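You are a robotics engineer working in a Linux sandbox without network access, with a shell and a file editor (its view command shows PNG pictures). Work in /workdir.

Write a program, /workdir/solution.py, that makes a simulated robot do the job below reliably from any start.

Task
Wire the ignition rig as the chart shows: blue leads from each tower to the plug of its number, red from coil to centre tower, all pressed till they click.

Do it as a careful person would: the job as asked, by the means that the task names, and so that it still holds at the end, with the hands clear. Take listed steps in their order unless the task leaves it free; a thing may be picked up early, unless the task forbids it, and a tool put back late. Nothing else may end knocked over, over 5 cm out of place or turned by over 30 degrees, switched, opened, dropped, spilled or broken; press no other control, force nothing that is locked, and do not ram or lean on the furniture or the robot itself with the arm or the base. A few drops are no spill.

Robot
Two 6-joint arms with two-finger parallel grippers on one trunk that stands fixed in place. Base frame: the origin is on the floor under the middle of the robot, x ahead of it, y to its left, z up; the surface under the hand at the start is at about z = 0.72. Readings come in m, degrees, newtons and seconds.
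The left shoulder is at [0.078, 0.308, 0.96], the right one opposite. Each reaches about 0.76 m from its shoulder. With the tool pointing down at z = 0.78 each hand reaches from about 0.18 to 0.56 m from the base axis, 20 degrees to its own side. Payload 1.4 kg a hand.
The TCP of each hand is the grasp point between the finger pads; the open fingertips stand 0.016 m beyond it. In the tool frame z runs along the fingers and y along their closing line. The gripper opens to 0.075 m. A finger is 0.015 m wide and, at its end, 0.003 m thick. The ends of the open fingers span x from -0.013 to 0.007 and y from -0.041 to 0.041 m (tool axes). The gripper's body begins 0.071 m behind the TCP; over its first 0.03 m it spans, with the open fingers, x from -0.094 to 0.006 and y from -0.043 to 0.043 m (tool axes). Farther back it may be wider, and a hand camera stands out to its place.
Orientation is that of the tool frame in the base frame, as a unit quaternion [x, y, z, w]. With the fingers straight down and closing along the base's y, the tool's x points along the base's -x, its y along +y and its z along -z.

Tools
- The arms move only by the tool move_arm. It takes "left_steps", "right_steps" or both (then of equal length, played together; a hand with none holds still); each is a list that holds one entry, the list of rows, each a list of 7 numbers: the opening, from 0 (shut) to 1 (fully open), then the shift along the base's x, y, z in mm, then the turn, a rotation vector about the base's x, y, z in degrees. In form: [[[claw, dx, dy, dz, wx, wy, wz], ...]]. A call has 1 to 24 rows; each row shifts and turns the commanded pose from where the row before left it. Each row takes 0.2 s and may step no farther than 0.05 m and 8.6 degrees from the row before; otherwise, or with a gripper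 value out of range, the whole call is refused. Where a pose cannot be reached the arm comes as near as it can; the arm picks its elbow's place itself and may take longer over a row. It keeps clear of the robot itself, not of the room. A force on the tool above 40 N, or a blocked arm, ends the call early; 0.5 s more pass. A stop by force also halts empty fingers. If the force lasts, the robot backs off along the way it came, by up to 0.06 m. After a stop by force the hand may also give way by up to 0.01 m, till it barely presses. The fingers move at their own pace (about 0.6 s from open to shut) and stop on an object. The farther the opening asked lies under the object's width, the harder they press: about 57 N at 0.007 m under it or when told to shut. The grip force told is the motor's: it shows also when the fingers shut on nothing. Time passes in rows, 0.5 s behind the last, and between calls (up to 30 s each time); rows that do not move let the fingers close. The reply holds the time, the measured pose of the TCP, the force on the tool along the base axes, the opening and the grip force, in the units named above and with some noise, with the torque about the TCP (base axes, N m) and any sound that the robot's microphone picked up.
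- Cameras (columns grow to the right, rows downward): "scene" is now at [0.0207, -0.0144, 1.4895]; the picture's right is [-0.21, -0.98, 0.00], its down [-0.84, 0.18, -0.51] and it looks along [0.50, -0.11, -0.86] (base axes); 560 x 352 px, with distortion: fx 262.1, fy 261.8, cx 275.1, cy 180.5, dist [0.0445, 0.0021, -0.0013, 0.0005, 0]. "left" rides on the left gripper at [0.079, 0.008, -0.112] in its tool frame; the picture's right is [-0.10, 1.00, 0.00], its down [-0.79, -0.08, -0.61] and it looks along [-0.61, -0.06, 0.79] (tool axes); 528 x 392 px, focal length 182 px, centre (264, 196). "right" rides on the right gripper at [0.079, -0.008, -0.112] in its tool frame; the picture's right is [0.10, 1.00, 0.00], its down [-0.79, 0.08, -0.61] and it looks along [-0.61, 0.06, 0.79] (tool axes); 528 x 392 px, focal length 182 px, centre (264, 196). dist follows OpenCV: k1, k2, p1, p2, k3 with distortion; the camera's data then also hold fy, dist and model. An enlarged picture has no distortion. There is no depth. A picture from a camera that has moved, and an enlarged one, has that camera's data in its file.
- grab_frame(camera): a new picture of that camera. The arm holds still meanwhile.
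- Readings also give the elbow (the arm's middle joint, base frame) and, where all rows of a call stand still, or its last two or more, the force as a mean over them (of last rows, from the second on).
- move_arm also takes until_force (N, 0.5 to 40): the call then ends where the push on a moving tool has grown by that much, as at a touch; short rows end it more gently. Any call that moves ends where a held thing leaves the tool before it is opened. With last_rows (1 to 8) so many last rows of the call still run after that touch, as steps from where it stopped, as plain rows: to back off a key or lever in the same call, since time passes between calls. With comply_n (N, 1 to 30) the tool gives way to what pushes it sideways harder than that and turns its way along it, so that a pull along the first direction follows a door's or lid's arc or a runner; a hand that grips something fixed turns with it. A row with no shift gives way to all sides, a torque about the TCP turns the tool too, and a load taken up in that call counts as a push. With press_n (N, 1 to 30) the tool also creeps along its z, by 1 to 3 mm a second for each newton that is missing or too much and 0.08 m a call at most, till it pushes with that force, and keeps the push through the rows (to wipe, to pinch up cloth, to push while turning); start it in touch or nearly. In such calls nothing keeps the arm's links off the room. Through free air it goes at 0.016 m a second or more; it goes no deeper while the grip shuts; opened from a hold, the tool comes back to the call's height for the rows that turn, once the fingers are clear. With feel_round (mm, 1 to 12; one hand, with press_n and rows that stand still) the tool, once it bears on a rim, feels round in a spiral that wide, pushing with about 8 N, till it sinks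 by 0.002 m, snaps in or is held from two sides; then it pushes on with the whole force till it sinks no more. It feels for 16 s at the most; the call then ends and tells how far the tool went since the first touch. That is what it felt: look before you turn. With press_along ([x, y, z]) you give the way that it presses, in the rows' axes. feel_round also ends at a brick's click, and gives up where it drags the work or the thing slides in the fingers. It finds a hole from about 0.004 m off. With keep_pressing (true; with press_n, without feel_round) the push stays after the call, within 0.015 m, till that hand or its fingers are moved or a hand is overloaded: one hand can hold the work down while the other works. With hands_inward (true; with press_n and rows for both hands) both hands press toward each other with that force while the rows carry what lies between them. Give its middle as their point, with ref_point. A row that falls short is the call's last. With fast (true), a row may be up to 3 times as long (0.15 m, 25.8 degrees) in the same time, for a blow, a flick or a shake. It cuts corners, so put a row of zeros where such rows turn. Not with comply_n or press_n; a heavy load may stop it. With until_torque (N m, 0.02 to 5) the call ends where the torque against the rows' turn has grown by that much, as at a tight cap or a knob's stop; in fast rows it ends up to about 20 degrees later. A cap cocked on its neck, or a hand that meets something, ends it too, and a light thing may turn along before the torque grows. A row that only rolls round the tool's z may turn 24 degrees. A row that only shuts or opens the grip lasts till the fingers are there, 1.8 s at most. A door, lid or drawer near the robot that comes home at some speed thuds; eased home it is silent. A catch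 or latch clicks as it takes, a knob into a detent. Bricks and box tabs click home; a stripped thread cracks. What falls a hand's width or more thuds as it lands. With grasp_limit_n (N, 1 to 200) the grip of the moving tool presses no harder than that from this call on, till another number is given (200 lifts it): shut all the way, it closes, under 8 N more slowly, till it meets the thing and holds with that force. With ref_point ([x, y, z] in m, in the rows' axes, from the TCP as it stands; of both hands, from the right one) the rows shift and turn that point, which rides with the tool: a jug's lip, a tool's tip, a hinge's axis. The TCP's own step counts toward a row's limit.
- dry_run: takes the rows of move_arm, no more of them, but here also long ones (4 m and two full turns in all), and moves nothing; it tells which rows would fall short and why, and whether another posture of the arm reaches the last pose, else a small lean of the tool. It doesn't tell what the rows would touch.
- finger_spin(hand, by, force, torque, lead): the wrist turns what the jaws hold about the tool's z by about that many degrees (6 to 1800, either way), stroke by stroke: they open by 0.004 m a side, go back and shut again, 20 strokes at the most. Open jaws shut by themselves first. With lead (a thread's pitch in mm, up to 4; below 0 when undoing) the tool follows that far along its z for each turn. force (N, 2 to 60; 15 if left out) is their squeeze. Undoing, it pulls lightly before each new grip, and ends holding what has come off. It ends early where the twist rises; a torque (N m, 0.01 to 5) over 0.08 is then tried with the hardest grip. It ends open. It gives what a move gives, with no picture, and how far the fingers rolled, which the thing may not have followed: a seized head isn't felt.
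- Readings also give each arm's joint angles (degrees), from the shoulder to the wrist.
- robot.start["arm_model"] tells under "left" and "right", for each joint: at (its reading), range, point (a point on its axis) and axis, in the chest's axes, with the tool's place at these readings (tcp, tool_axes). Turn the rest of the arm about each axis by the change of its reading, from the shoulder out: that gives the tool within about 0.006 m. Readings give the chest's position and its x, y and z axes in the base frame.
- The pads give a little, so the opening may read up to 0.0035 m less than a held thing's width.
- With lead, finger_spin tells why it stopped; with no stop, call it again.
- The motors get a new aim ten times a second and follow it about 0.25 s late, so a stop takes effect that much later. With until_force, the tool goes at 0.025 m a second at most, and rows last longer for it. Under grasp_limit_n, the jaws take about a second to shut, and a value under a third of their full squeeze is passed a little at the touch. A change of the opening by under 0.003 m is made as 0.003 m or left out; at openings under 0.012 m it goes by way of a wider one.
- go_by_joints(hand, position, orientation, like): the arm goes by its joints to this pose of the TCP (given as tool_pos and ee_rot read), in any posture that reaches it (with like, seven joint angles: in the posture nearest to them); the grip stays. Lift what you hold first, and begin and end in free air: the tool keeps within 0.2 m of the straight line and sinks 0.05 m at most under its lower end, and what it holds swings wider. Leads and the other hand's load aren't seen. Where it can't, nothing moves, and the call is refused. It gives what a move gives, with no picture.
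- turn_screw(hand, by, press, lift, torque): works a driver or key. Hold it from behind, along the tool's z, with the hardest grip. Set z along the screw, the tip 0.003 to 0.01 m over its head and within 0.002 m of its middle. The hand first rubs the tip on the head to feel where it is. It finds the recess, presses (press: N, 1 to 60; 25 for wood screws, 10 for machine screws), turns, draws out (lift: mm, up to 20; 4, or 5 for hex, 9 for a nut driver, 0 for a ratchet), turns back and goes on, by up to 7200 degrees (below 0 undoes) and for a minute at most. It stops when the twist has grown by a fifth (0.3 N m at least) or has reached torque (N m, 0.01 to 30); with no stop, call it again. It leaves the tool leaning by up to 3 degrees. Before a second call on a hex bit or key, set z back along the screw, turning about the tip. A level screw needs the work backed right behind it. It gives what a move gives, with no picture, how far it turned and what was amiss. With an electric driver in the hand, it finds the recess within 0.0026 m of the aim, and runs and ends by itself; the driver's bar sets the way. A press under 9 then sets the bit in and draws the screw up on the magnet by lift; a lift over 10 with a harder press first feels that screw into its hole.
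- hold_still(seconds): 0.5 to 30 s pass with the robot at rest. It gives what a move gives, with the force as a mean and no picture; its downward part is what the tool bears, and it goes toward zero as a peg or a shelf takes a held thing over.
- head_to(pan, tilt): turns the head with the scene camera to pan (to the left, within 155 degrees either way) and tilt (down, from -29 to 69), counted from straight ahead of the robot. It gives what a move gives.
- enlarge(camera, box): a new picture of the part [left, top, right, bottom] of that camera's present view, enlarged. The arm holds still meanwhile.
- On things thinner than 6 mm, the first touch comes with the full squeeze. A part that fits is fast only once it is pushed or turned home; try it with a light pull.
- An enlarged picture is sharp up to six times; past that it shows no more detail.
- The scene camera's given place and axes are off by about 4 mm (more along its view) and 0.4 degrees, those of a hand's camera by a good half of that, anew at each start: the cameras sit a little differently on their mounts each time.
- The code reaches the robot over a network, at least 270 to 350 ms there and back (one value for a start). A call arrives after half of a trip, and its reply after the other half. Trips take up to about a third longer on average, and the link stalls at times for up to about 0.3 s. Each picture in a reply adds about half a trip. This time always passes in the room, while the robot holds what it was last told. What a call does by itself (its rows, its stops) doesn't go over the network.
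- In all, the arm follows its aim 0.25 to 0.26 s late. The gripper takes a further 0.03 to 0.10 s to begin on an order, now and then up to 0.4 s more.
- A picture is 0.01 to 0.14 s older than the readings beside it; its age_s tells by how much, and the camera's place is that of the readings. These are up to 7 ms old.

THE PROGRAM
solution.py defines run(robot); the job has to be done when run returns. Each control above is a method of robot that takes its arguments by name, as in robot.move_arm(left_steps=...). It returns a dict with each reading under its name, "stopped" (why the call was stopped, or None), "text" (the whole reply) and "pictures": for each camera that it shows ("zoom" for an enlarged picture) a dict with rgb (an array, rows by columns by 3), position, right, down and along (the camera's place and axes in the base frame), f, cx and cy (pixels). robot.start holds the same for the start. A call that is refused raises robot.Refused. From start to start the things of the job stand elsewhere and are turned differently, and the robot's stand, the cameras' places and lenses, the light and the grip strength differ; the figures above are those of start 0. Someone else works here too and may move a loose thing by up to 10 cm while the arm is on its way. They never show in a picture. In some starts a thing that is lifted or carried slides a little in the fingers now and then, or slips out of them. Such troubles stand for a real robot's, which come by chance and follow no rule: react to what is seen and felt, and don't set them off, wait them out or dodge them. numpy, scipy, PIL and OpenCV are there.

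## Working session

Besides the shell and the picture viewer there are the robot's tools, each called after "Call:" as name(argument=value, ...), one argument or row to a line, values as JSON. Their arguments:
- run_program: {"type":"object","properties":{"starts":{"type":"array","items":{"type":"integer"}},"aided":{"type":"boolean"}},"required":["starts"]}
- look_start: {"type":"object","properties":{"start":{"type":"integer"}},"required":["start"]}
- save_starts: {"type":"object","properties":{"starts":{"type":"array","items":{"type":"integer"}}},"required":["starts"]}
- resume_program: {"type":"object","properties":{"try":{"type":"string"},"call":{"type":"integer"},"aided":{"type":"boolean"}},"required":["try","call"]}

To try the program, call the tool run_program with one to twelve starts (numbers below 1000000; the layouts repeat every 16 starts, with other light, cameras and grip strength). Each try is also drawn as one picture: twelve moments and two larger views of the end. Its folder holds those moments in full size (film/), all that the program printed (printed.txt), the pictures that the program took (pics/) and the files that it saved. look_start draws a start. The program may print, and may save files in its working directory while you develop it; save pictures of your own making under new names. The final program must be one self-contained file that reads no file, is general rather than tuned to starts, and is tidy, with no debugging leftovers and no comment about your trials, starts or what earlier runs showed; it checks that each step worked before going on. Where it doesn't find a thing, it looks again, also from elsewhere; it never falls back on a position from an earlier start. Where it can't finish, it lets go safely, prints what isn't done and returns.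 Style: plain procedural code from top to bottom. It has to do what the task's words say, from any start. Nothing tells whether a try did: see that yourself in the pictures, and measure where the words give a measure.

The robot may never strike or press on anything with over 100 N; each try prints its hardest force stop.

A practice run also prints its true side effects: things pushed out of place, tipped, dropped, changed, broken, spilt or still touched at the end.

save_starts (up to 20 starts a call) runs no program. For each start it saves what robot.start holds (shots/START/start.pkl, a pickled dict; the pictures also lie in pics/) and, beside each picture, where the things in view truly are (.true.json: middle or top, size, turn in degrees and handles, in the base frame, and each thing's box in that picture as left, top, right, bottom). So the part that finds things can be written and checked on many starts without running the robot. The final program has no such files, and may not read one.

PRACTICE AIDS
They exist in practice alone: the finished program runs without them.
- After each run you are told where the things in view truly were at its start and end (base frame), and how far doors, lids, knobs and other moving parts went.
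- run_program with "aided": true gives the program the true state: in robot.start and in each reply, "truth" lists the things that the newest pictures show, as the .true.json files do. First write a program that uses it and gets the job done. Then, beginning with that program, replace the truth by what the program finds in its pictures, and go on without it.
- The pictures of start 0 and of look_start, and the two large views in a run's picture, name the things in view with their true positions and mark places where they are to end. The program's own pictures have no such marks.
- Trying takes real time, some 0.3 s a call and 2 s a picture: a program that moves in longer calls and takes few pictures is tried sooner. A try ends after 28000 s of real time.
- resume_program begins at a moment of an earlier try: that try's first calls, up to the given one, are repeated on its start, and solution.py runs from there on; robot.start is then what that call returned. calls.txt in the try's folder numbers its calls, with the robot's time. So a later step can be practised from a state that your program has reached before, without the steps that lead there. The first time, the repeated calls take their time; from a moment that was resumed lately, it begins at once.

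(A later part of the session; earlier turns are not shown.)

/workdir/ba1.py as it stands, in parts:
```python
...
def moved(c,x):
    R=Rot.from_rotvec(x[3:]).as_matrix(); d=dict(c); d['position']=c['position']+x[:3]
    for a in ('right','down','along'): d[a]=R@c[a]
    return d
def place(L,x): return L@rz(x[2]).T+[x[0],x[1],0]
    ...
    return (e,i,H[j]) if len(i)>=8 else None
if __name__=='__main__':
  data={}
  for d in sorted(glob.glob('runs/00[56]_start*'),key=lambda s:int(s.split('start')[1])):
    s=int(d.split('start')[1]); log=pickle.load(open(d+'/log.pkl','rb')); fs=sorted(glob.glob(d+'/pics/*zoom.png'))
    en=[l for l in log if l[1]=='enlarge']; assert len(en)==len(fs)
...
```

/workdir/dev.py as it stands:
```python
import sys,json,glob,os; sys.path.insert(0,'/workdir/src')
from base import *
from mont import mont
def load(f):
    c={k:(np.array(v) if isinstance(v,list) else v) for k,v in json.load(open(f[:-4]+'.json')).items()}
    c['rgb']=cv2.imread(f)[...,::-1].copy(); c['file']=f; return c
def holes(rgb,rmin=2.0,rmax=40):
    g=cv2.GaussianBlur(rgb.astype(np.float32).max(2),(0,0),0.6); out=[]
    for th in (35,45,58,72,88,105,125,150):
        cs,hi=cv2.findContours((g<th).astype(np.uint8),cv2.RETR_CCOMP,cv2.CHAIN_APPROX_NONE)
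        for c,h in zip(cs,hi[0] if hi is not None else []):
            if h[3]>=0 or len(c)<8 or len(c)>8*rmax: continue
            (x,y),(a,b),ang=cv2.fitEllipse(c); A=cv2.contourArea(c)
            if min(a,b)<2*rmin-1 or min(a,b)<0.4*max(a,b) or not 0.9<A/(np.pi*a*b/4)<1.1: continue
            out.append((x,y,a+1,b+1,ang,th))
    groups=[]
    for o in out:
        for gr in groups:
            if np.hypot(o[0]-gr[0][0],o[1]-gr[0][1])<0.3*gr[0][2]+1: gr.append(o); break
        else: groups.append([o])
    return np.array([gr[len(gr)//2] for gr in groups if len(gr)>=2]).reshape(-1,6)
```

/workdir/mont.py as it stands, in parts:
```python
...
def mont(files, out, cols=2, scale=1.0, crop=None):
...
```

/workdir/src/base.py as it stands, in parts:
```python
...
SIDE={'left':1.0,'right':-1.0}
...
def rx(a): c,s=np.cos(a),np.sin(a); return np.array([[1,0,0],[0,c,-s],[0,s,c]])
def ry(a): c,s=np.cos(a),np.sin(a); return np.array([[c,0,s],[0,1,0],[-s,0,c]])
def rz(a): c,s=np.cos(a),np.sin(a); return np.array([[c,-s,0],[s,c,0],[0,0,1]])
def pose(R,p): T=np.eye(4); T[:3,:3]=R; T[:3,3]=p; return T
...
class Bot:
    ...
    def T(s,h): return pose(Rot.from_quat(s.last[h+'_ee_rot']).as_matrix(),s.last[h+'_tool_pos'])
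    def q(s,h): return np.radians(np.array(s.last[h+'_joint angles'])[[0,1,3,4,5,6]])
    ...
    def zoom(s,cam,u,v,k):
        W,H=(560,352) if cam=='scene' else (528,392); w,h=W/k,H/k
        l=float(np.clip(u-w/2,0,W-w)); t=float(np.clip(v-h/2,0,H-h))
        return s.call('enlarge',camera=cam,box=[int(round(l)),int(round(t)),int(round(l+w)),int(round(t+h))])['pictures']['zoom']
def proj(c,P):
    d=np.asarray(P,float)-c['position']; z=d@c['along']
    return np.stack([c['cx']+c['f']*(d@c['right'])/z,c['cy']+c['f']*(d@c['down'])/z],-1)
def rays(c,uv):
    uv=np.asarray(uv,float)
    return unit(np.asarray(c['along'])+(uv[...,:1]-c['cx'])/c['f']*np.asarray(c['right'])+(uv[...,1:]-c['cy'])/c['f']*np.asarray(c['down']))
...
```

```bash
cd /workdir; cat > ba2.py <<'E'
from ba1 import *
from scipy.sparse import lil_matrix
data=pickle.load(open('ba1.pkl','rb'))
def rig(g):
    r,zt,zc,px,py,zp,cx,zk=g; a=np.radians([-30,-150,90,-90,150,30])
    return np.r_[np.c_[r*np.cos(a),r*np.sin(a),[zt]*6],[[0,0,zc]],[[x*px,y*py,zp] for y in(-1,1) for x in(1,0,-1)],[[cx,0,zk]]]
x0=[0.042,0.829,0.849,0.075,0.12,0.7935,0.118,0.837]
for s,d in data.items():
    d['o']=len(x0); x0+=list(d['x'])+[0]*6
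    for v in d['views']:
        if v['cam']!='scene': v['o']=len(x0); x0+=list(v['e'])
x0=np.array(x0)
def res(x,sp=False):
    G=rig(x[:8]); r=[]; idx=[]
    for s,d in data.items():
        o=d['o']; W=place(G,x[o:o+3]); es=x[o+3:o+9]
        r.append(np.r_[es[:3]/0.004,es[3:]/0.005]); idx.append(list(range(o+3,o+9)))
        for v in d['views']:
            oo=o+3 if v['cam']=='scene' else v['o']; e=x[oo:oo+6]
            r.append(((proj(moved(v['c'],e),W[v['i']])-v['H'][:,:2])/0.2).ravel()); idx.append(list(range(8))+list(range(o,o+3))+list(range(oo,oo+6)))
            if v['cam']!='scene': r.append(np.r_[e[:3]/0.008,e[3:]/0.05]); idx.append(list(range(oo,oo+6)))
    if sp:
        S=lil_matrix((sum(map(len,r)),len(x))); k=0
        for a,i in zip(r,idx): S[k:k+len(a),i]=1; k+=len(a)
        return S
    return np.concatenate(r)
from scipy.optimize._numdiff import approx_derivative,group_columns
S=res(x0,True).tocsr(); G=group_columns(S); x=x0.copy()
for it in range(8):
    r=res(x); J=approx_derivative(res,x,method='2-point',sparsity=(S,G)).toarray(); w=1/np.sqrt(1+r*r/2)
    A=(J*w[:,None]).T@J; x-=np.linalg.solve(A,J.T@(w*r))
print(np.round(x[:8],5),np.sqrt(np.diag(np.linalg.inv(A)))[:8],np.median(np.abs(r))*0.2,np.percentile(np.abs(r),99)*0.2)
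dia=[[] for i in range(14)]
for s,d in data.items():
    o=d['o']; d['x']=x[o:o+3]; d['es']=x[o+3:o+9]; print(s,d['x'][:2],np.degrees(d['x'][2]).round(2),(d['es'][:3]*1000).round(1),np.degrees(d['es'][3:]).round(2))
    for v in d['views']:
        if v['cam']!='scene':
            v['e']=x[v['o']:v['o']+6]; c=moved(v['c'],v['e']); W=place(rig(x[:8]),d['x'])
            for i,h in zip(v['i'],v['H']):
                dd=W[i]-c['position']
                if np.linalg.norm(dd)<0.25 and dd@c['along']/np.linalg.norm(dd)>0.93: dia[i].append(max(h[2:4])*(dd@c['along'])/c['f'])
            if s in (1,5,15): print('    ',v['cam'],np.degrees(v['q']).round(0),(v['e'][:3]*1000).round(1),np.degrees(v['e'][3:]).round(2))
print([round(np.median(a)*1000,2) for a in dia if a])
pickle.dump((x[:8],data),open('ba2.pkl','wb'))
E
time python3 ba2.py
```

```text
[0.0419 0.8265 0.8465 0.0748 0.1197 0.7906 0.1176 0.8346] [0.0001 0.0012 0.0012 0.0002 0.0003 0.0013 0.0003 0.0012] 0.06008246430229747 0.3137587422591742
0 [ 0.4237 -0.136 ] -0.31 [-0.5  0.1  3.5] [ 0.01 -0.   -0.08]
1 [ 0.3811 -0.1307] -0.2 [6.9 1.9 8. ] [-0.08 -0.04 -0.45]
     left [  43.   -2.  100.   59.   76. -106.] [-3.6  5.5  6. ] [-1.15 -0.97  2.84]
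     left [ 29.  34.  46.  72.  55. -43.] [-6.2 -3.1  3.7] [-0.27 -0.5   2.28]
     left [56. 38. 56. 68. 97. 44.] [-5.2 -9.9  0. ] [-1.83 -1.78  2.62]
     left [ 47. -17. 124.  23.  80.  44.] [-2.5 -7.7  7.2] [-1.95 -0.19  2.57]
     left [ 58. -27. 129.  27. 103.   8.] [-5.1 -7.6  3.7] [-3.45 -0.28  2.31]
     right [  29.   12.   90.   68.   77. -107.] [6.6 5.5 6. ] [-0.01 -0.6   2.08]
     right [ 42.   5. 106.  51. 124.  72.] [-2.1 -0.1  2.4] [-1.04  0.64  2.22]
     right [ 50.  -1.  96.  57. 105. -33.] [6.3 3.  4.7] [-1.33  0.03  2.19]
     right [ 33. -22. 109.  75. 119.  95.] [-5.5  4.8  2.7] [-0.53  0.33  2.44]
     right [ 15. -13.  92.  78.  86.  32.] [-0.9 -1.3  3.2] [ 0.1  -0.98  2.46]
2 [ 0.4222 -0.0824] -0.05 [-1.8  0.1  1.3] [ 0.05 -0.28  0.15]
3 [ 0.3729 -0.1329] 0.02 [ 1.1 -1.3 -1.4] [-0.01 -0.25  0.05]
4 [0.3964 0.2059] 45.07 [ 8.3  1.5 -1. ] [ 0.45 -0.06 -0.08]
5 [ 0.4277 -0.0814] -0.1 [ 7.4  1.5 -0.9] [-0.55 -0.61 -0.05]
     left [25. 35. 66. 64. 63. 22.] [-0.8 -5.9 -0. ] [ 0.85 -0.41  1.77]
     left [ 33.  12. 106.  29.  58. -94.] [-0.9  2.5  1.1] [0.96 0.45 1.72]
     left [ 67.  43.  45.  72. 119.  53.] [-0.7 -6.9 -8.7] [-0.4  -1.71  1.61]
     left [  76.   -4.  127.   26.  120. -105.] [-2.6  1.3 -0.3] [-0.2  -1.04  1.78]
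     left [ 69. -10. 119.  38. 132. 104.] [-0.1 -5.4 -2.2] [-0.77 -1.71  1.03]
     right [  0.  -6. 131.  21.  59.  69.] [-3.2  2.1 -6.3] [-1.07 -3.87 -0.42]
     right [-1. 50. 56. 76. 42. 61.] [-11.1   5.9  -9.6] [-1.09 -3.98  0.3 ]
     right [ 17. -10. 110.  58. 101.  76.] [-2.  -0.8 -4. ] [-0.3  -3.71  0.36]
6 [ 0.4709 -0.1812] 0.01 [ 2.  -0.8 -2.4] [-0.13 -0.21  0.02]
7 [ 0.4743 -0.134 ] -0.05 [-3.8 -0.   2.2] [0.01 0.19 0.01]
8 [ 0.4212 -0.0833] -0.07 [-2.2  0.8  3.3] [-0.22 -0.22  0.02]
9 [ 0.4262 -0.0362] 0.13 [ 1.1 -1.9  4.4] [-0.04 -0.38  0.04]
10 [ 0.3728 -0.1321] 0.35 [ 5.1 -0.  -8.9] [0.38 0.29 0.06]
11 [ 0.4233 -0.0812] -0.1 [-0.6  1.2 -3.4] [-0.09  0.23  0.01]
12 [ 0.4241 -0.0813] -0.11 [ 0.9 -1.   1.3] [-0.11  0.22 -0.03]
13 [ 0.423  -0.1347] -0.06 [-3.2 -0.4 -0.1] [-0.14  0.26 -0.02]
14 [ 0.3736 -0.0807] -0.11 [ 1.1 -1.1 -2.8] [-0.26  0.06 -0.11]
15 [ 0.4276 -0.0797] 0.01 [-0.1  1.4  7.5] [-0.17 -0.15  0.05]
     left [  4.  22.  98.  35.  44. 100.] [-1.3 -4.1  2.9] [ 1.71 -0.29 -0.06]
     left [ 77.  11. 115.  34. 126. -76.] [-2.2 -0.1  8.5] [ 0.67 -1.93 -0.35]
     left [ 22.  38.  36.  77.  62. -76.] [1.2 3.  6.6] [ 1.43 -1.04  0.16]
     left [ 67.  32.  55.  68. 124. -63.] [-4.5 -1.9  6.1] [ 1.2  -1.72 -0.36]
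     right [  4.   6.  94.  65.  50. -34.] [-1.   1.1  3.6] [ 0.35  3.48 -1.8 ]
     right [ 63. -24. 132.  35. 105. -57.] [ 5.1 -6.8 -5.5] [-1.71  1.78 -1.29]
     right [22.  4. 89. 58. 86. 39.] [3.4 2.4 1.4] [-0.44  2.63 -1.62]
[]
real	0m1.401s
user	0m2.526s
sys	0m0.100s
```

```bash
cd /workdir; cat > ba3.py <<'E'
from ba1 import *
g,data=pickle.load(open('ba2.pkl','rb'))
def campose(c): return pose(np.c_[c['right'],c['down'],c['along']],c['position'])
def chain(hand,q):
    s=SIDE[hand]; R1=rz(-s*q[0]); b=np.array([0.06,0.3*s,0.96]); p=b+R1@[0.02,0,0]
    R2=R1@ry(q[1]); e=p+R2@[0,0,0.264]
    R3=R2@ry(q[2]-np.pi/2); w4=e+R3@[0.245,0,0.06]
    R4=R3@ry(q[3]); w=w4+R4@[0.074,0,0]; R5=R4@rz(s*(q[4]-np.pi/2))
    R=R5@rx(-s*q[5])@ry(np.pi/2)
    return np.array([b,p,e,w4,w,w]),np.array([[0,0,-s],R1[:,1],R1[:,1],R1[:,1],s*R4[:,2],-s*R5[:,0]]),R
def grav(hand,q):
    P,A,R=chain(hand,q); m=[0,1.47,0.98,0.47,0.4,0.7]
    C=[P[0],(P[1]+P[2])/2,(P[2]+P[3])/2,(P[3]+P[4])/2,P[4],P[4]+R@[0.005,0,0.07]]
    return np.array([sum(np.cross(C[k]-P[j],[0,0,-9.81*m[k]])@A[j] for k in range(j,6)) for j in range(6)])
rows=[]
for s,d in data.items():
    for h in SIDE:
        V=[v for v in d['views'] if v['cam']==h]
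        if len(V)<3: continue
        blk=[]
        for v in V:
            P,A,R=chain(h,v['q']); c=v['c']['position']
            J=np.r_[np.cross(A,c-P).T,A.T]; M=np.block([[R,np.zeros((3,3))],[np.zeros((3,3)),R]])
            blk.append((J,M,J*grav(h,v['q']),v['e']))
        rows.append((s,h,blk))
W=np.r_[[1/0.001]*3,[1/0.004]*3]
for use in (0,1):
    n=len(rows)*15+6; A=[];b=[]
    for k,(s,h,blk) in enumerate(rows):
        for J,M,G,e in blk:
            a=np.zeros((6,n)); a[:,k*15:k*15+6]=J; a[:,k*15+6:k*15+12]=M; a[:3,k*15+12:k*15+15]=np.eye(3); a[:,-6:]=G*use; A.append(a*W[:,None]); b.append(e*W)
    A=np.vstack(A); b=np.concatenate(b); pr=np.r_[np.tile([0.03]*6+[0.0025]*3+[0.004]*3+[0.002]*3,len(rows)),[0.1]*6]
    x=np.linalg.solve(A.T@A+np.diag(1/pr**2),A.T@b); r=((A@x-b).reshape(-1,6)/W)
    print('rms mm',r[:,:3].std(0)*1000,'deg',np.degrees(r[:,3:].std(0)),'compl deg/Nm',np.degrees(x[-6:]))
    X=x[:-6].reshape(-1,15); print('sd q',np.degrees(X[:,:6].std(0)),'mean',np.degrees(X[:,:6].mean(0)),'mount',X[:,6:9].std(0)*1000,np.degrees(X[:,9:12].std(0)))
print(np.degrees(X[:,:6]).round(1)[:12])
E
python3 ba3.py
```

```text
rms mm [0.5624 0.6007 1.0528] deg [0.151  0.1163 0.1518] compl deg/Nm [0. 0. 0. 0. 0. 0.]
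sd q [0.5268 0.4814 0.3974 1.5855 1.2208 1.5724] mean [-0.1474  0.0742  0.0565  0.4769  0.2271 -0.2111] mount [1.911  1.7557 2.5321] [0.1724 0.1046 0.0381]
rms mm [0.5579 0.5963 1.0567] deg [0.1404 0.1078 0.1578] compl deg/Nm [ 0.      0.0189  0.0313  0.263  -0.2107 -1.0456]
sd q [0.5303 0.4827 0.41   1.5625 1.2236 1.5719] mean [-0.1444 -0.0905 -0.0911  0.3453  0.2301 -0.205 ] mount [1.9014 1.7619 2.5589] [0.1678 0.0994 0.0382]
[[ 0.1 -0.3  0.2  0.6  1.6 -1.8]
 [ 0.7 -0.3 -0.9 -1.5  1.4  3.1]
 [-0.5  0.2 -0.5 -0.4 -0.4 -2.8]
 [-0.1  0.7  0.3  2.7  1.  -1.6]
 [-0.7 -0.5  0.4  0.7 -0.7  0.5]
 [-0.6  0.3 -0.2  2.5 -0.6 -1.6]
 [ 0.  -0.4  0.4 -1.6  0.1 -1.6]
 [-0.5 -1.   0.4 -1.6 -0.5  1.8]
 [-0.1 -0.2 -0.1 -0.8 -0.3  1.9]
 [ 0.2  0.1  0.1 -0.9  1.7  1.4]
 [ 0.4 -0.5 -0.3 -3.   1.3 -0.5]
 [-0.2 -0.3  0.2  0.8  0.4  1.2]]
```

```bash
cd /workdir
cat > ortho.py <<'E'
from ba1 import *
g,data=pickle.load(open('ba2.pkl','rb'))
def ortho(s,z=0.722,res=0.001,X=(-0.24,0.36),Y=(-0.42,0.46),all=False):
    d=data[s]; dr=glob.glob(f'runs/00[56]_start{s}')[0]; log=pickle.load(open(dr+'/log.pkl','rb')); fs=sorted(glob.glob(dr+'/pics/*zoom.png'))
    en=[l for l in log if l[1]=='enlarge']; fs=[f for f,l in zip(fs,en) if l[2]['camera']=='scene']
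    xs,ys=np.meshgrid(np.arange(X[1],X[0],-res),np.arange(Y[1],Y[0],-res),indexing='ij')
    W=place(np.stack([xs,ys,0*xs+z],-1),d['x']); out=np.zeros(xs.shape+(3,),np.uint8)
    for f in [sorted(glob.glob(dr+'/pics/*scene.png'))[-1]]+fs:
        c=moved(load(f),d['es']); uv=proj(c,W).astype(np.float32)
        im=cv2.remap(c['rgb'],uv[...,0],uv[...,1],cv2.INTER_LINEAR); m=(uv[...,0]>1)&(uv[...,0]<c['rgb'].shape[1]-2)&(uv[...,1]>1)&(uv[...,1]<c['rgb'].shape[0]-2)
        out[m]=im[m]
    return out[...,::-1].copy()
if __name__=='__main__':
    ims=[]
    for s in range(16):
        o=ortho(s); cv2.putText(o,str(s),(5,30),0,1,(0,255,255),2); ims.append(o)
    mont(ims[:9],'v/a.png',3,0.72); mont(ims[9:],'v/b.png',3,0.72)
E
python3 ortho.py
```

```text
(no output)
```

View /workdir/v/a.png

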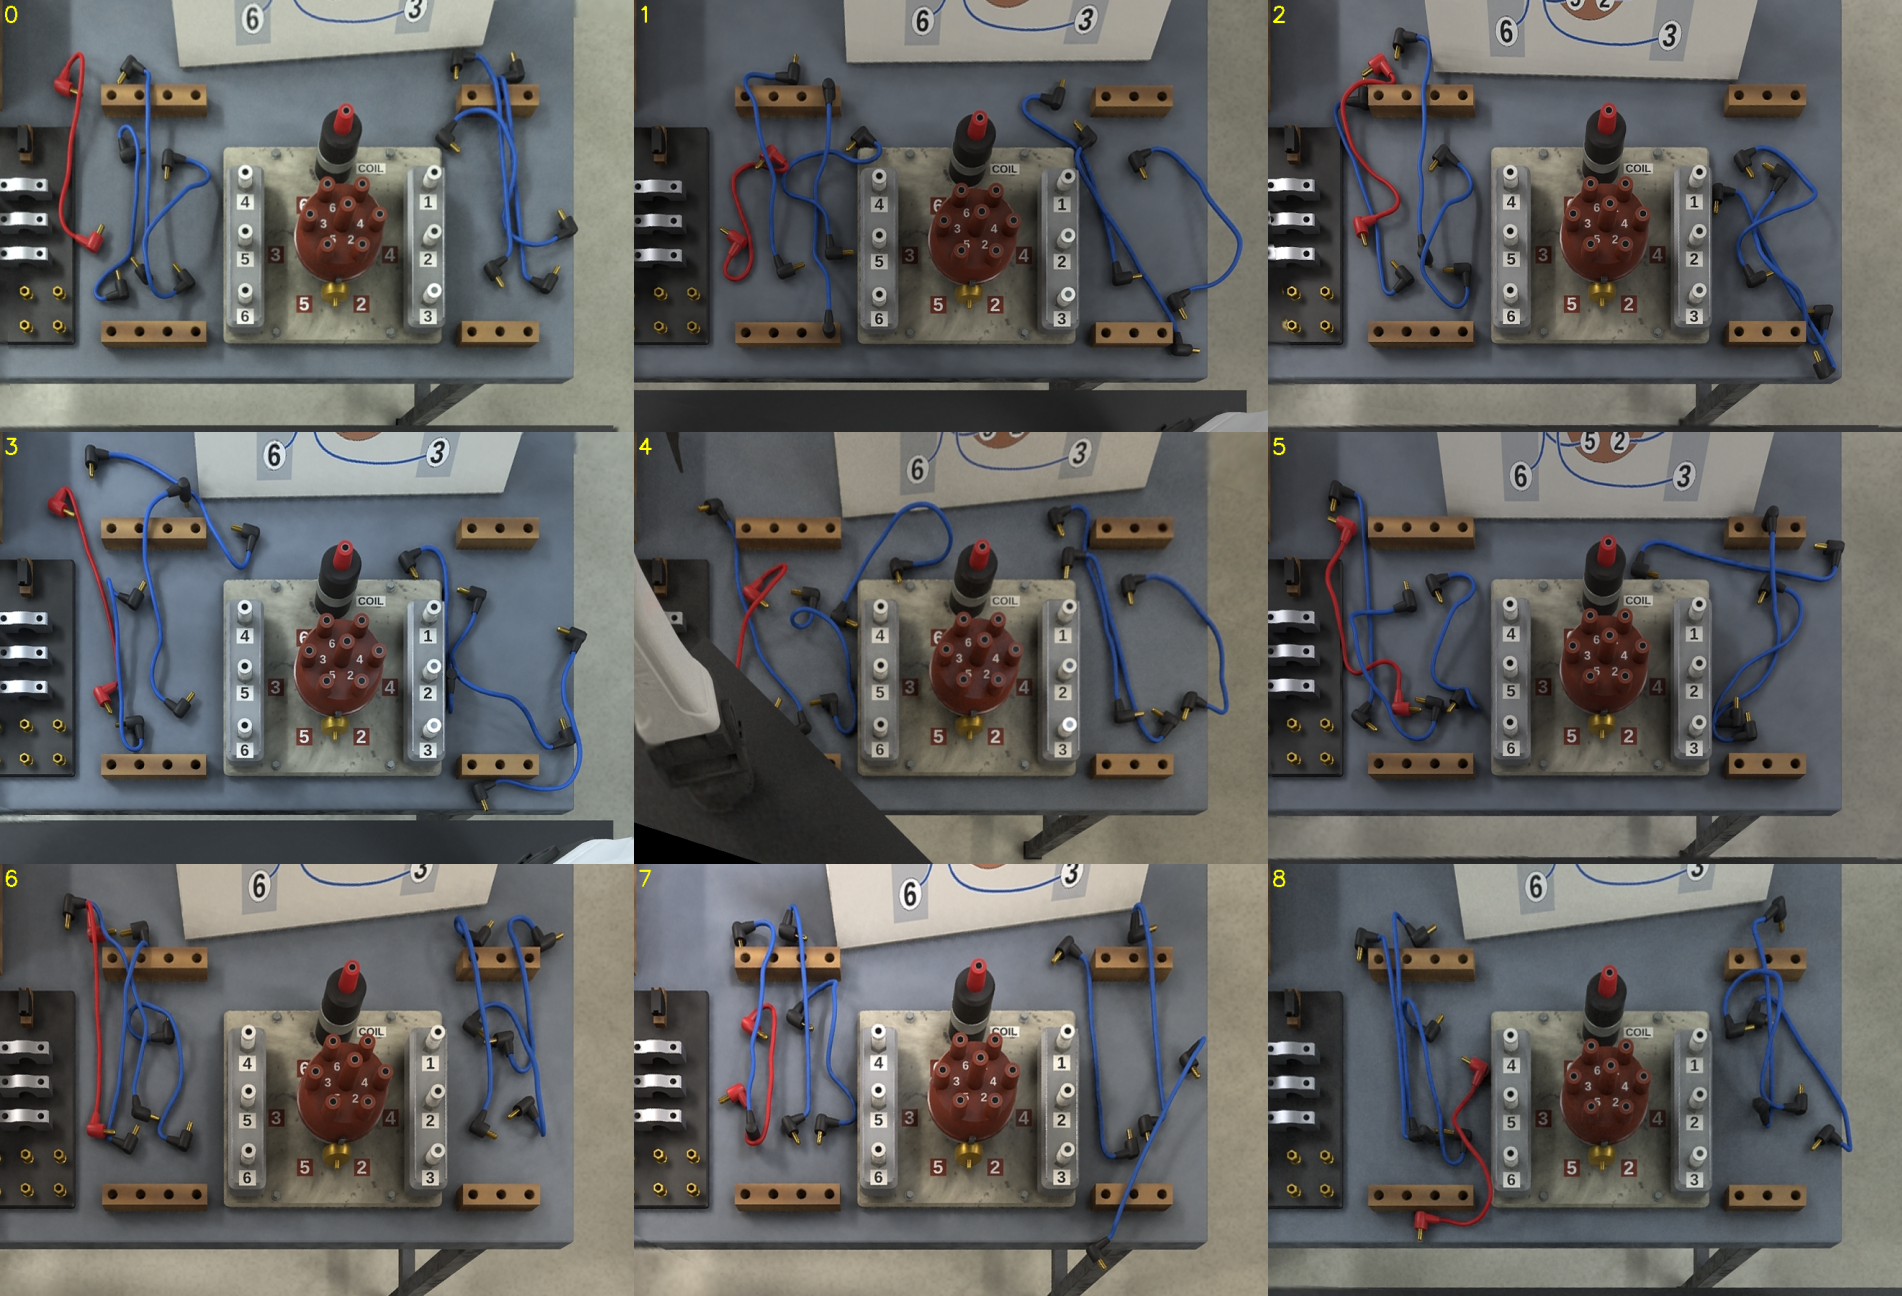

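View /workdir/v/b.png

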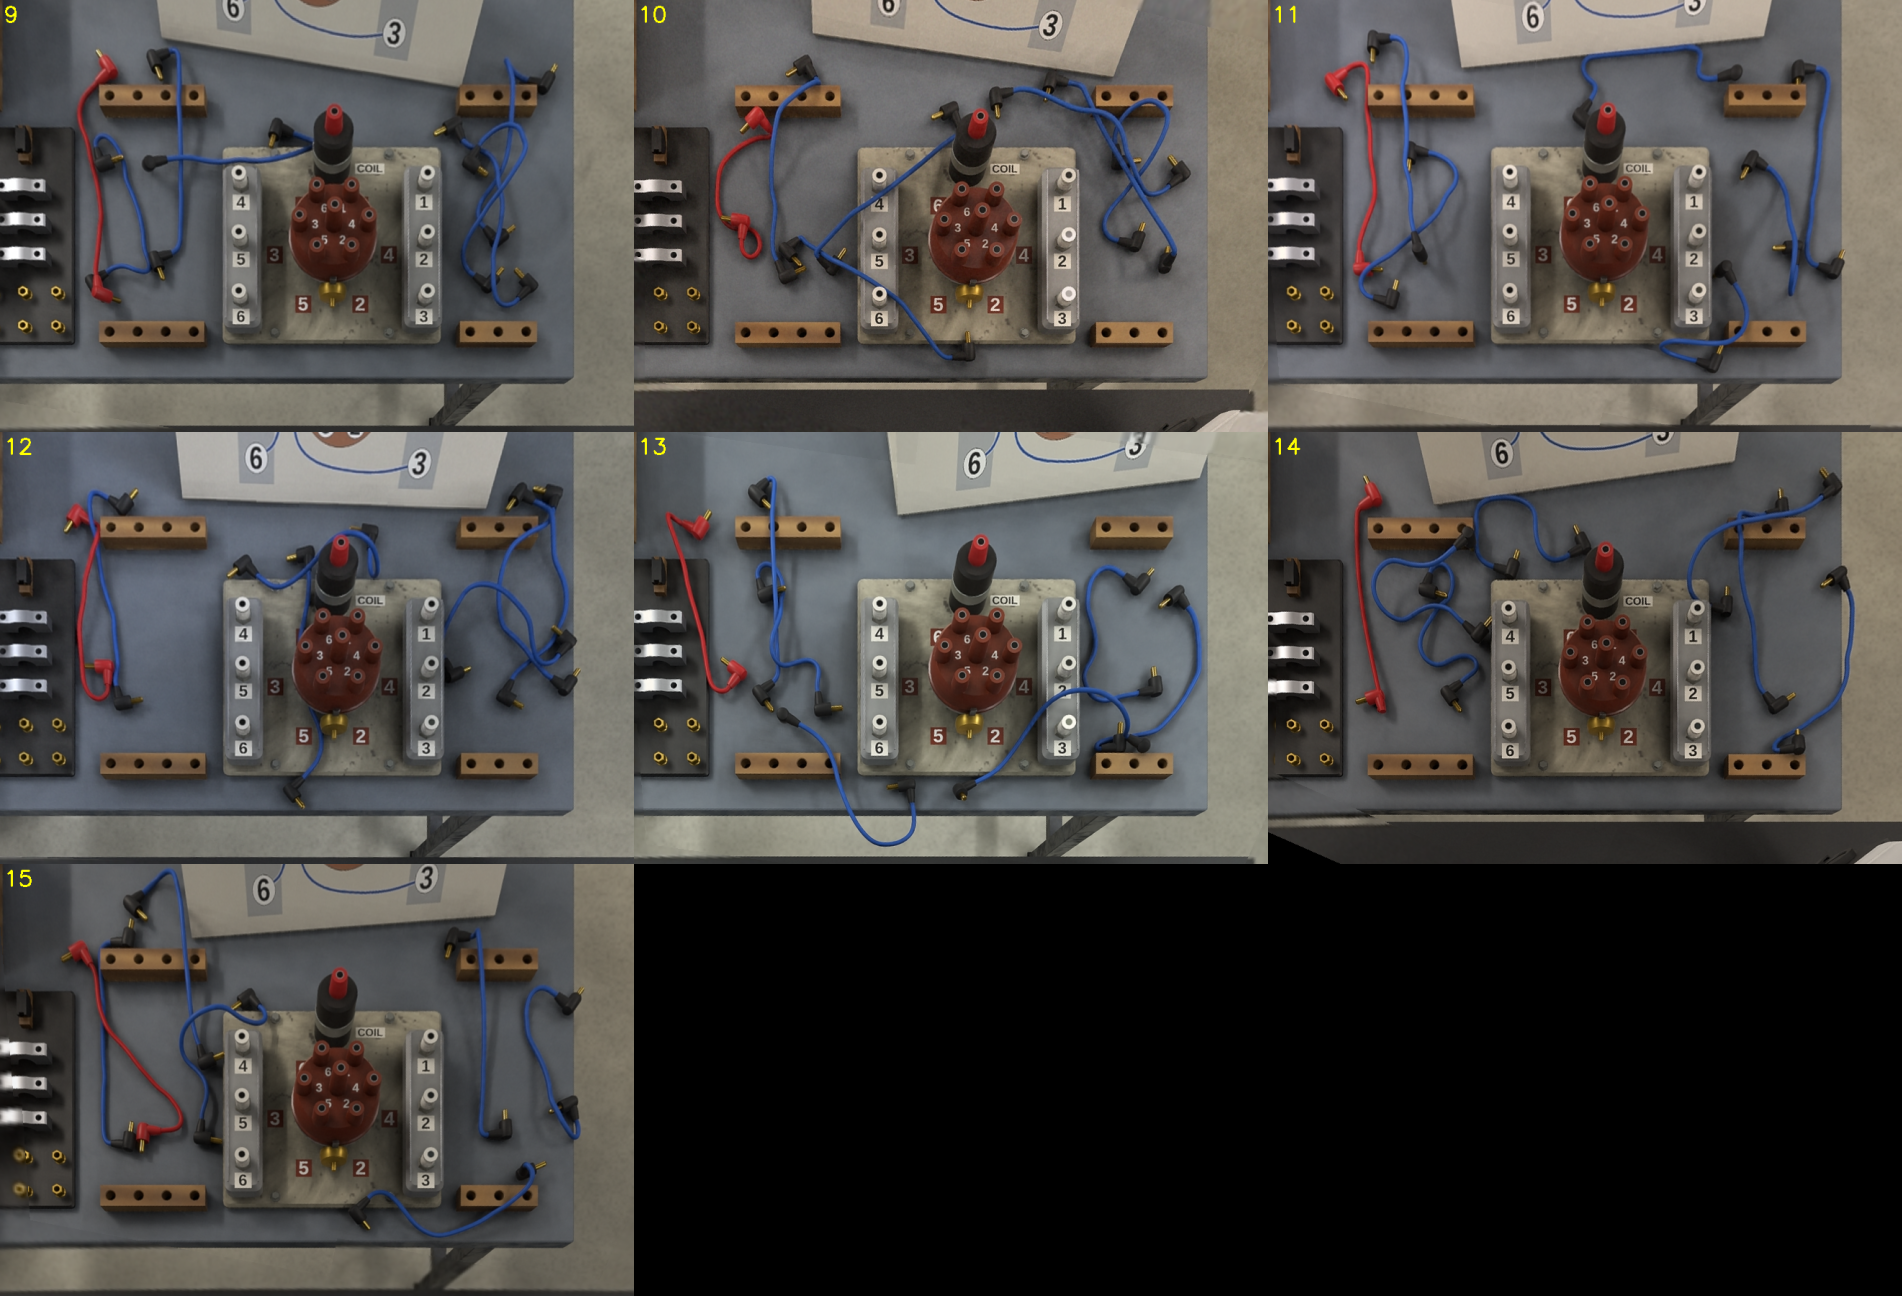

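```bash
cd /workdir
python3 - <<'E'
from ba1 import *
g,data=pickle.load(open('ba2.pkl','rb'))
# nominal mount
for s in (1,5,15,4):
  dr=glob.glob(f'runs/00[56]_start{s}')[0]; log=pickle.load(open(dr+'/log.pkl','rb')); fs=sorted(glob.glob(dr+'/pics/*zoom.png'))
  en=[l for l in log if l[1]=='enlarge']
  for h in SIDE:
    M=[]
    for f,l in zip(fs,en):
        if l[2]['camera']!=h: continue
        c=load(f); R=Rot.from_quat(l[4][h+'_ee_rot']).as_matrix(); M.append(np.r_[R.T@(c['position']-l[4][h+'_tool_pos']),R.T@c['right'],R.T@c['along']])
    print(s,h,np.mean(M,0),np.std(M,0).max().round(4))
# overlay grid on finger views
log=pickle.load(open('runs/004_start8/log.pkl','rb')); fs=sorted(glob.glob('runs/004_start8/pics/*zoom.png')); en=[l for l in log if l[1]=='enlarge']
ims=[]
for k,plane in ((4,'xz'),(8,'yz'),(5,'own')):
    c=load(fs[k]); l=en[k][4]; T=pose(Rot.from_quat(l['right_ee_rot']).as_matrix(),l['right_tool_pos'])
    im=cv2.resize(np.clip(c['rgb'][...,::-1]*2.0,0,255).astype(np.uint8),None,fx=2.5,fy=2.5,interpolation=cv2.INTER_CUBIC)
    if plane=='xz': segs=[([x,0,-0.2],[x,0,0.02]) for x in np.arange(-0.1,0.101,0.02)]+[([-0.1,0,z],[0.1,0,z]) for z in np.arange(-0.2,0.021,0.02)]
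    else: segs=[([0.005,y,-0.1],[0.005,y,0.02]) for y in np.arange(-0.06,0.061,0.02)]+[([0.005,-0.06,z],[0.005,0.06,z]) for z in np.arange(-0.1,0.021,0.02)]
    for a,b in segs:
        p=(proj(c,np.array([a,b])@T[:3,:3].T+T[:3,3])+0.5)*2.5; cv2.line(im,tuple(p[0].astype(int)),tuple(p[1].astype(int)),(0,255,0),1)
    ims.append(im[100:,330:1150] if plane!='own' else im[100:,250:1070])
mont(ims[:1]+ims[2:],'v/a.png',2,1)
E
```

```text
1 left [ 0.0798  0.0081 -0.1116 -0.0983  0.9952  0.0001 -0.609  -0.0602  0.7909] 0.001
1 right [ 0.0794 -0.0079 -0.1117  0.0979  0.9952  0.0007 -0.6095  0.0595  0.7906] 0.0008
5 left [ 0.0796  0.0077 -0.1116 -0.0958  0.9954  0.0005 -0.6096 -0.0591  0.7905] 0.0015
5 right [ 0.0795 -0.0077 -0.1116  0.0981  0.9952  0.0002 -0.6096  0.0599  0.7905] 0.0013
15 left [ 0.0794  0.0075 -0.1117 -0.0973  0.9953 -0.     -0.6085 -0.0596  0.7914] 0.0014
15 right [ 0.0793 -0.0074 -0.1116  0.0988  0.9951  0.0006 -0.6099  0.0601  0.7901] 0.0012
4 left [ 0.0794  0.0077 -0.1112 -0.0967  0.9953 -0.0003 -0.6095 -0.059   0.7906] 0.0011
4 right [ 0.0798 -0.008  -0.1125  0.098   0.9952 -0.0002 -0.6093  0.0602  0.7906] 0.001
```

View /workdir/v/a.png

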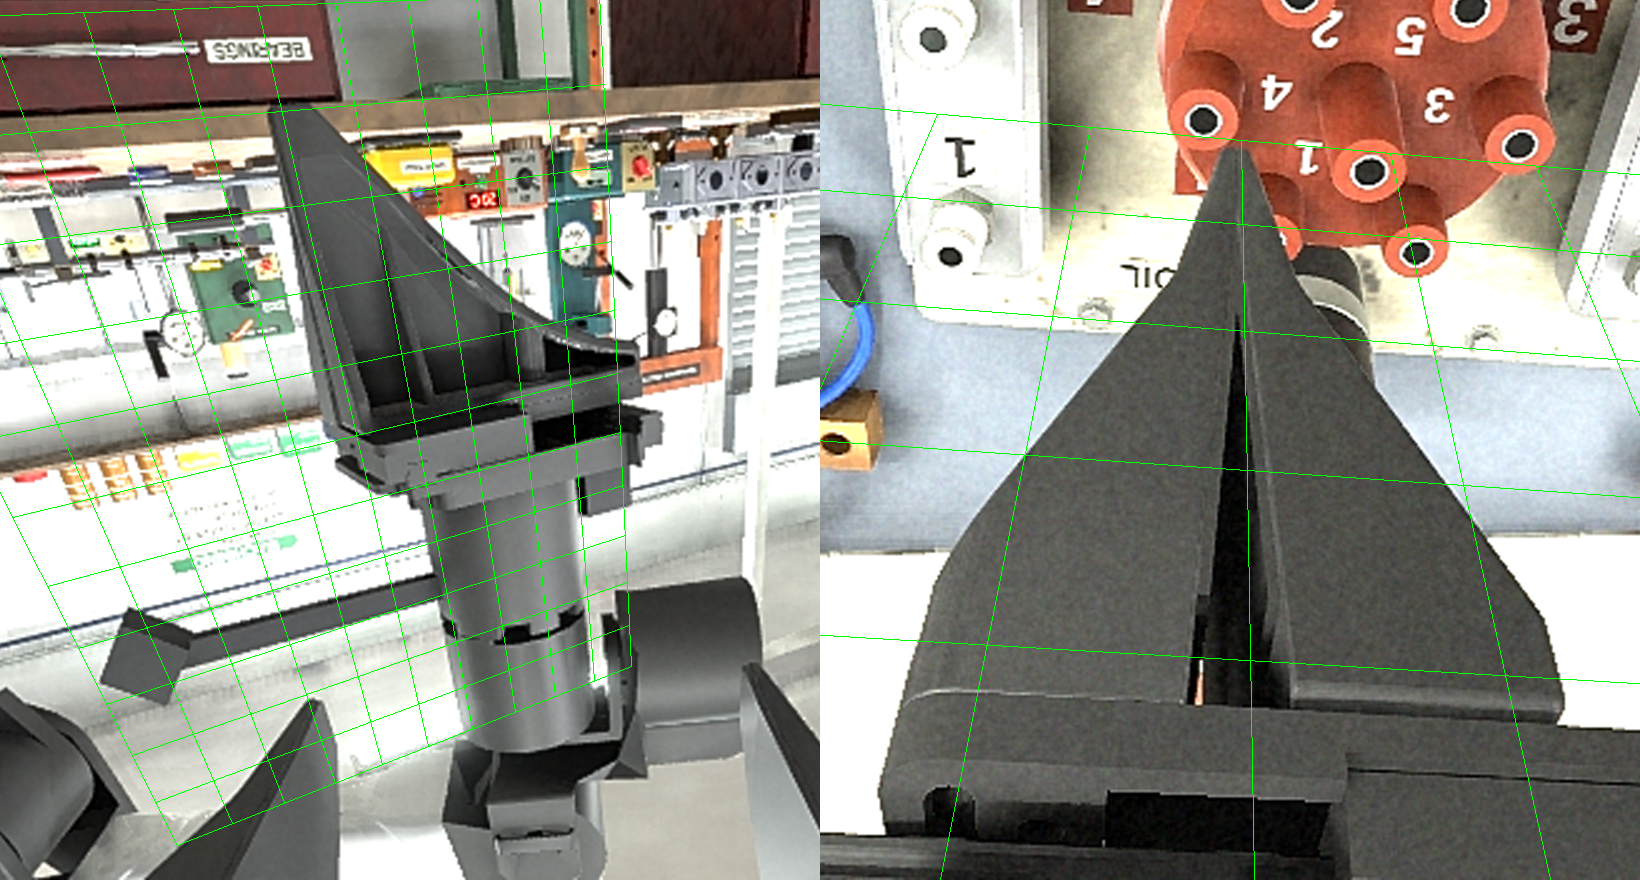

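```bash
cd /workdir; cat > ba4.py <<'E'
from ba1 import *
g,data=pickle.load(open('ba2.pkl','rb'))
def allviews(s):
    d=data[s]; out=[]
    for v in d['views']:
        c=moved(load(v['c']['file']),d['es'] if v['cam']=='scene' else v['e']); R=rz(-d['x'][2])
        c['position']=R@(c['position']-[d['x'][0],d['x'][1],0])
        for a in ('right','down','along'): c[a]=R@c[a]
        c['cam']=v['cam']; out.append(c)
    return out
def wire(im,c,kind,p,k=1):
    if kind=='box':
        x0,x1,y0,y1,z0,z1=p; segs=[]
        for z in(z0,z1): segs+=[[(x0,y0,z),(x1,y0,z),(x1,y1,z),(x0,y1,z),(x0,y0,z)]]
        segs+=[[(x,y,z0),(x,y,z1)] for x in(x0,x1) for y in(y0,y1)]
    else:
        x,y,r,z=p; a=np.linspace(0,6.3,30); segs=[np.c_[x+r*np.cos(a),y+r*np.sin(a),0*a+z]]
    for sg in segs:
        sg=np.array(sg)
        if ((sg-c['position'])@c['along']).min()<0.02: continue
        cv2.polylines(im,[(((proj(c,sg)+0.5)*k-0.5)*8).astype(np.int32)],False,(0,255,0),1,cv2.LINE_AA,3)
if __name__=='__main__':
  P0=np.array([[x,y,0.742] for x in(-0.112,0.21) for y in(0.305,0.267,0.229,0.191,-0.191,-0.229,-0.267)])
  V=[(c,holes(c['rgb'])) for s in data for c in allviews(s)]
  for p in P0:
    for tol in (0.012,0.004,0.002):
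        A=np.zeros((3,3));b=np.zeros(3);n=0
        for c,H in V:
            if not len(H): continue
            r=rays(c,H[:,:2]); d=np.linalg.norm(np.cross(r,p-c['position']),axis=1); j=d.argmin()
            if d[j]<tol: M=np.eye(3)-np.outer(r[j],r[j]); A+=M; b+=M@c['position']; n+=1
        p=np.linalg.solve(A,b)
    print(p,n)
  ims=[]
  for s,k in ((1,5),(1,8),(15,7),(1,12),(8,8),(2,0)):
    c=allviews(s)[k]; im=cv2.resize(c['rgb'][...,::-1],None,fx=1.2,fy=1.2)
    for kind,p in [('box',(-0.118,0.152,-0.15,0.15,0.72,0.728)),('box',(-0.11,0.1,0.098,0.142,0.728,0.76)),('box',(-0.11,0.1,-0.142,-0.098,0.728,0.76)),('c',(0,0,0.06,0.80)),('c',(0.118,0,0.026,0.81)),('c',(0.118,0,0.009,0.8346)),('c',(0,0,0.009,0.8465)),('c',(0,0.12,0.009,0.7906)),('c',(-0.08,0,0.018,0.76)),('box',(-0.124,-0.1,0.175,0.32,0.72,0.742)),('box',(0.198,0.222,-0.285,-0.175,0.72,0.742)),('box',(-0.12,0.18,0.357,0.48,0.72,0.75)),('box',(-0.167,0.6,-0.335,0.6,0.7,0.72))]: wire(im,c,kind,p,1.2)
    ims.append(im)
  mont(ims,'v/a.png',3,1)
E
python3 ba4.py
```

```text
[-0.1083  0.3002  0.7436] 25
[-0.1085  0.2622  0.7438] 32
[-0.1087  0.2245  0.7436] 39
[-0.1087  0.1867  0.7435] 42
[-0.1085 -0.1863  0.7434] 60
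[-0.1086 -0.2241  0.7438] 51
[-0.1086 -0.262   0.7437] 47
[0.21   0.3    0.7441] 39
[0.2104 0.2621 0.7438] 46
[0.2104 0.2243 0.744 ] 70
[0.2105 0.1864 0.7438] 72
[ 0.2106 -0.1864  0.7438] 67
[ 0.2105 -0.2243  0.744 ] 47
[ 0.2103 -0.2619  0.7442] 51
```

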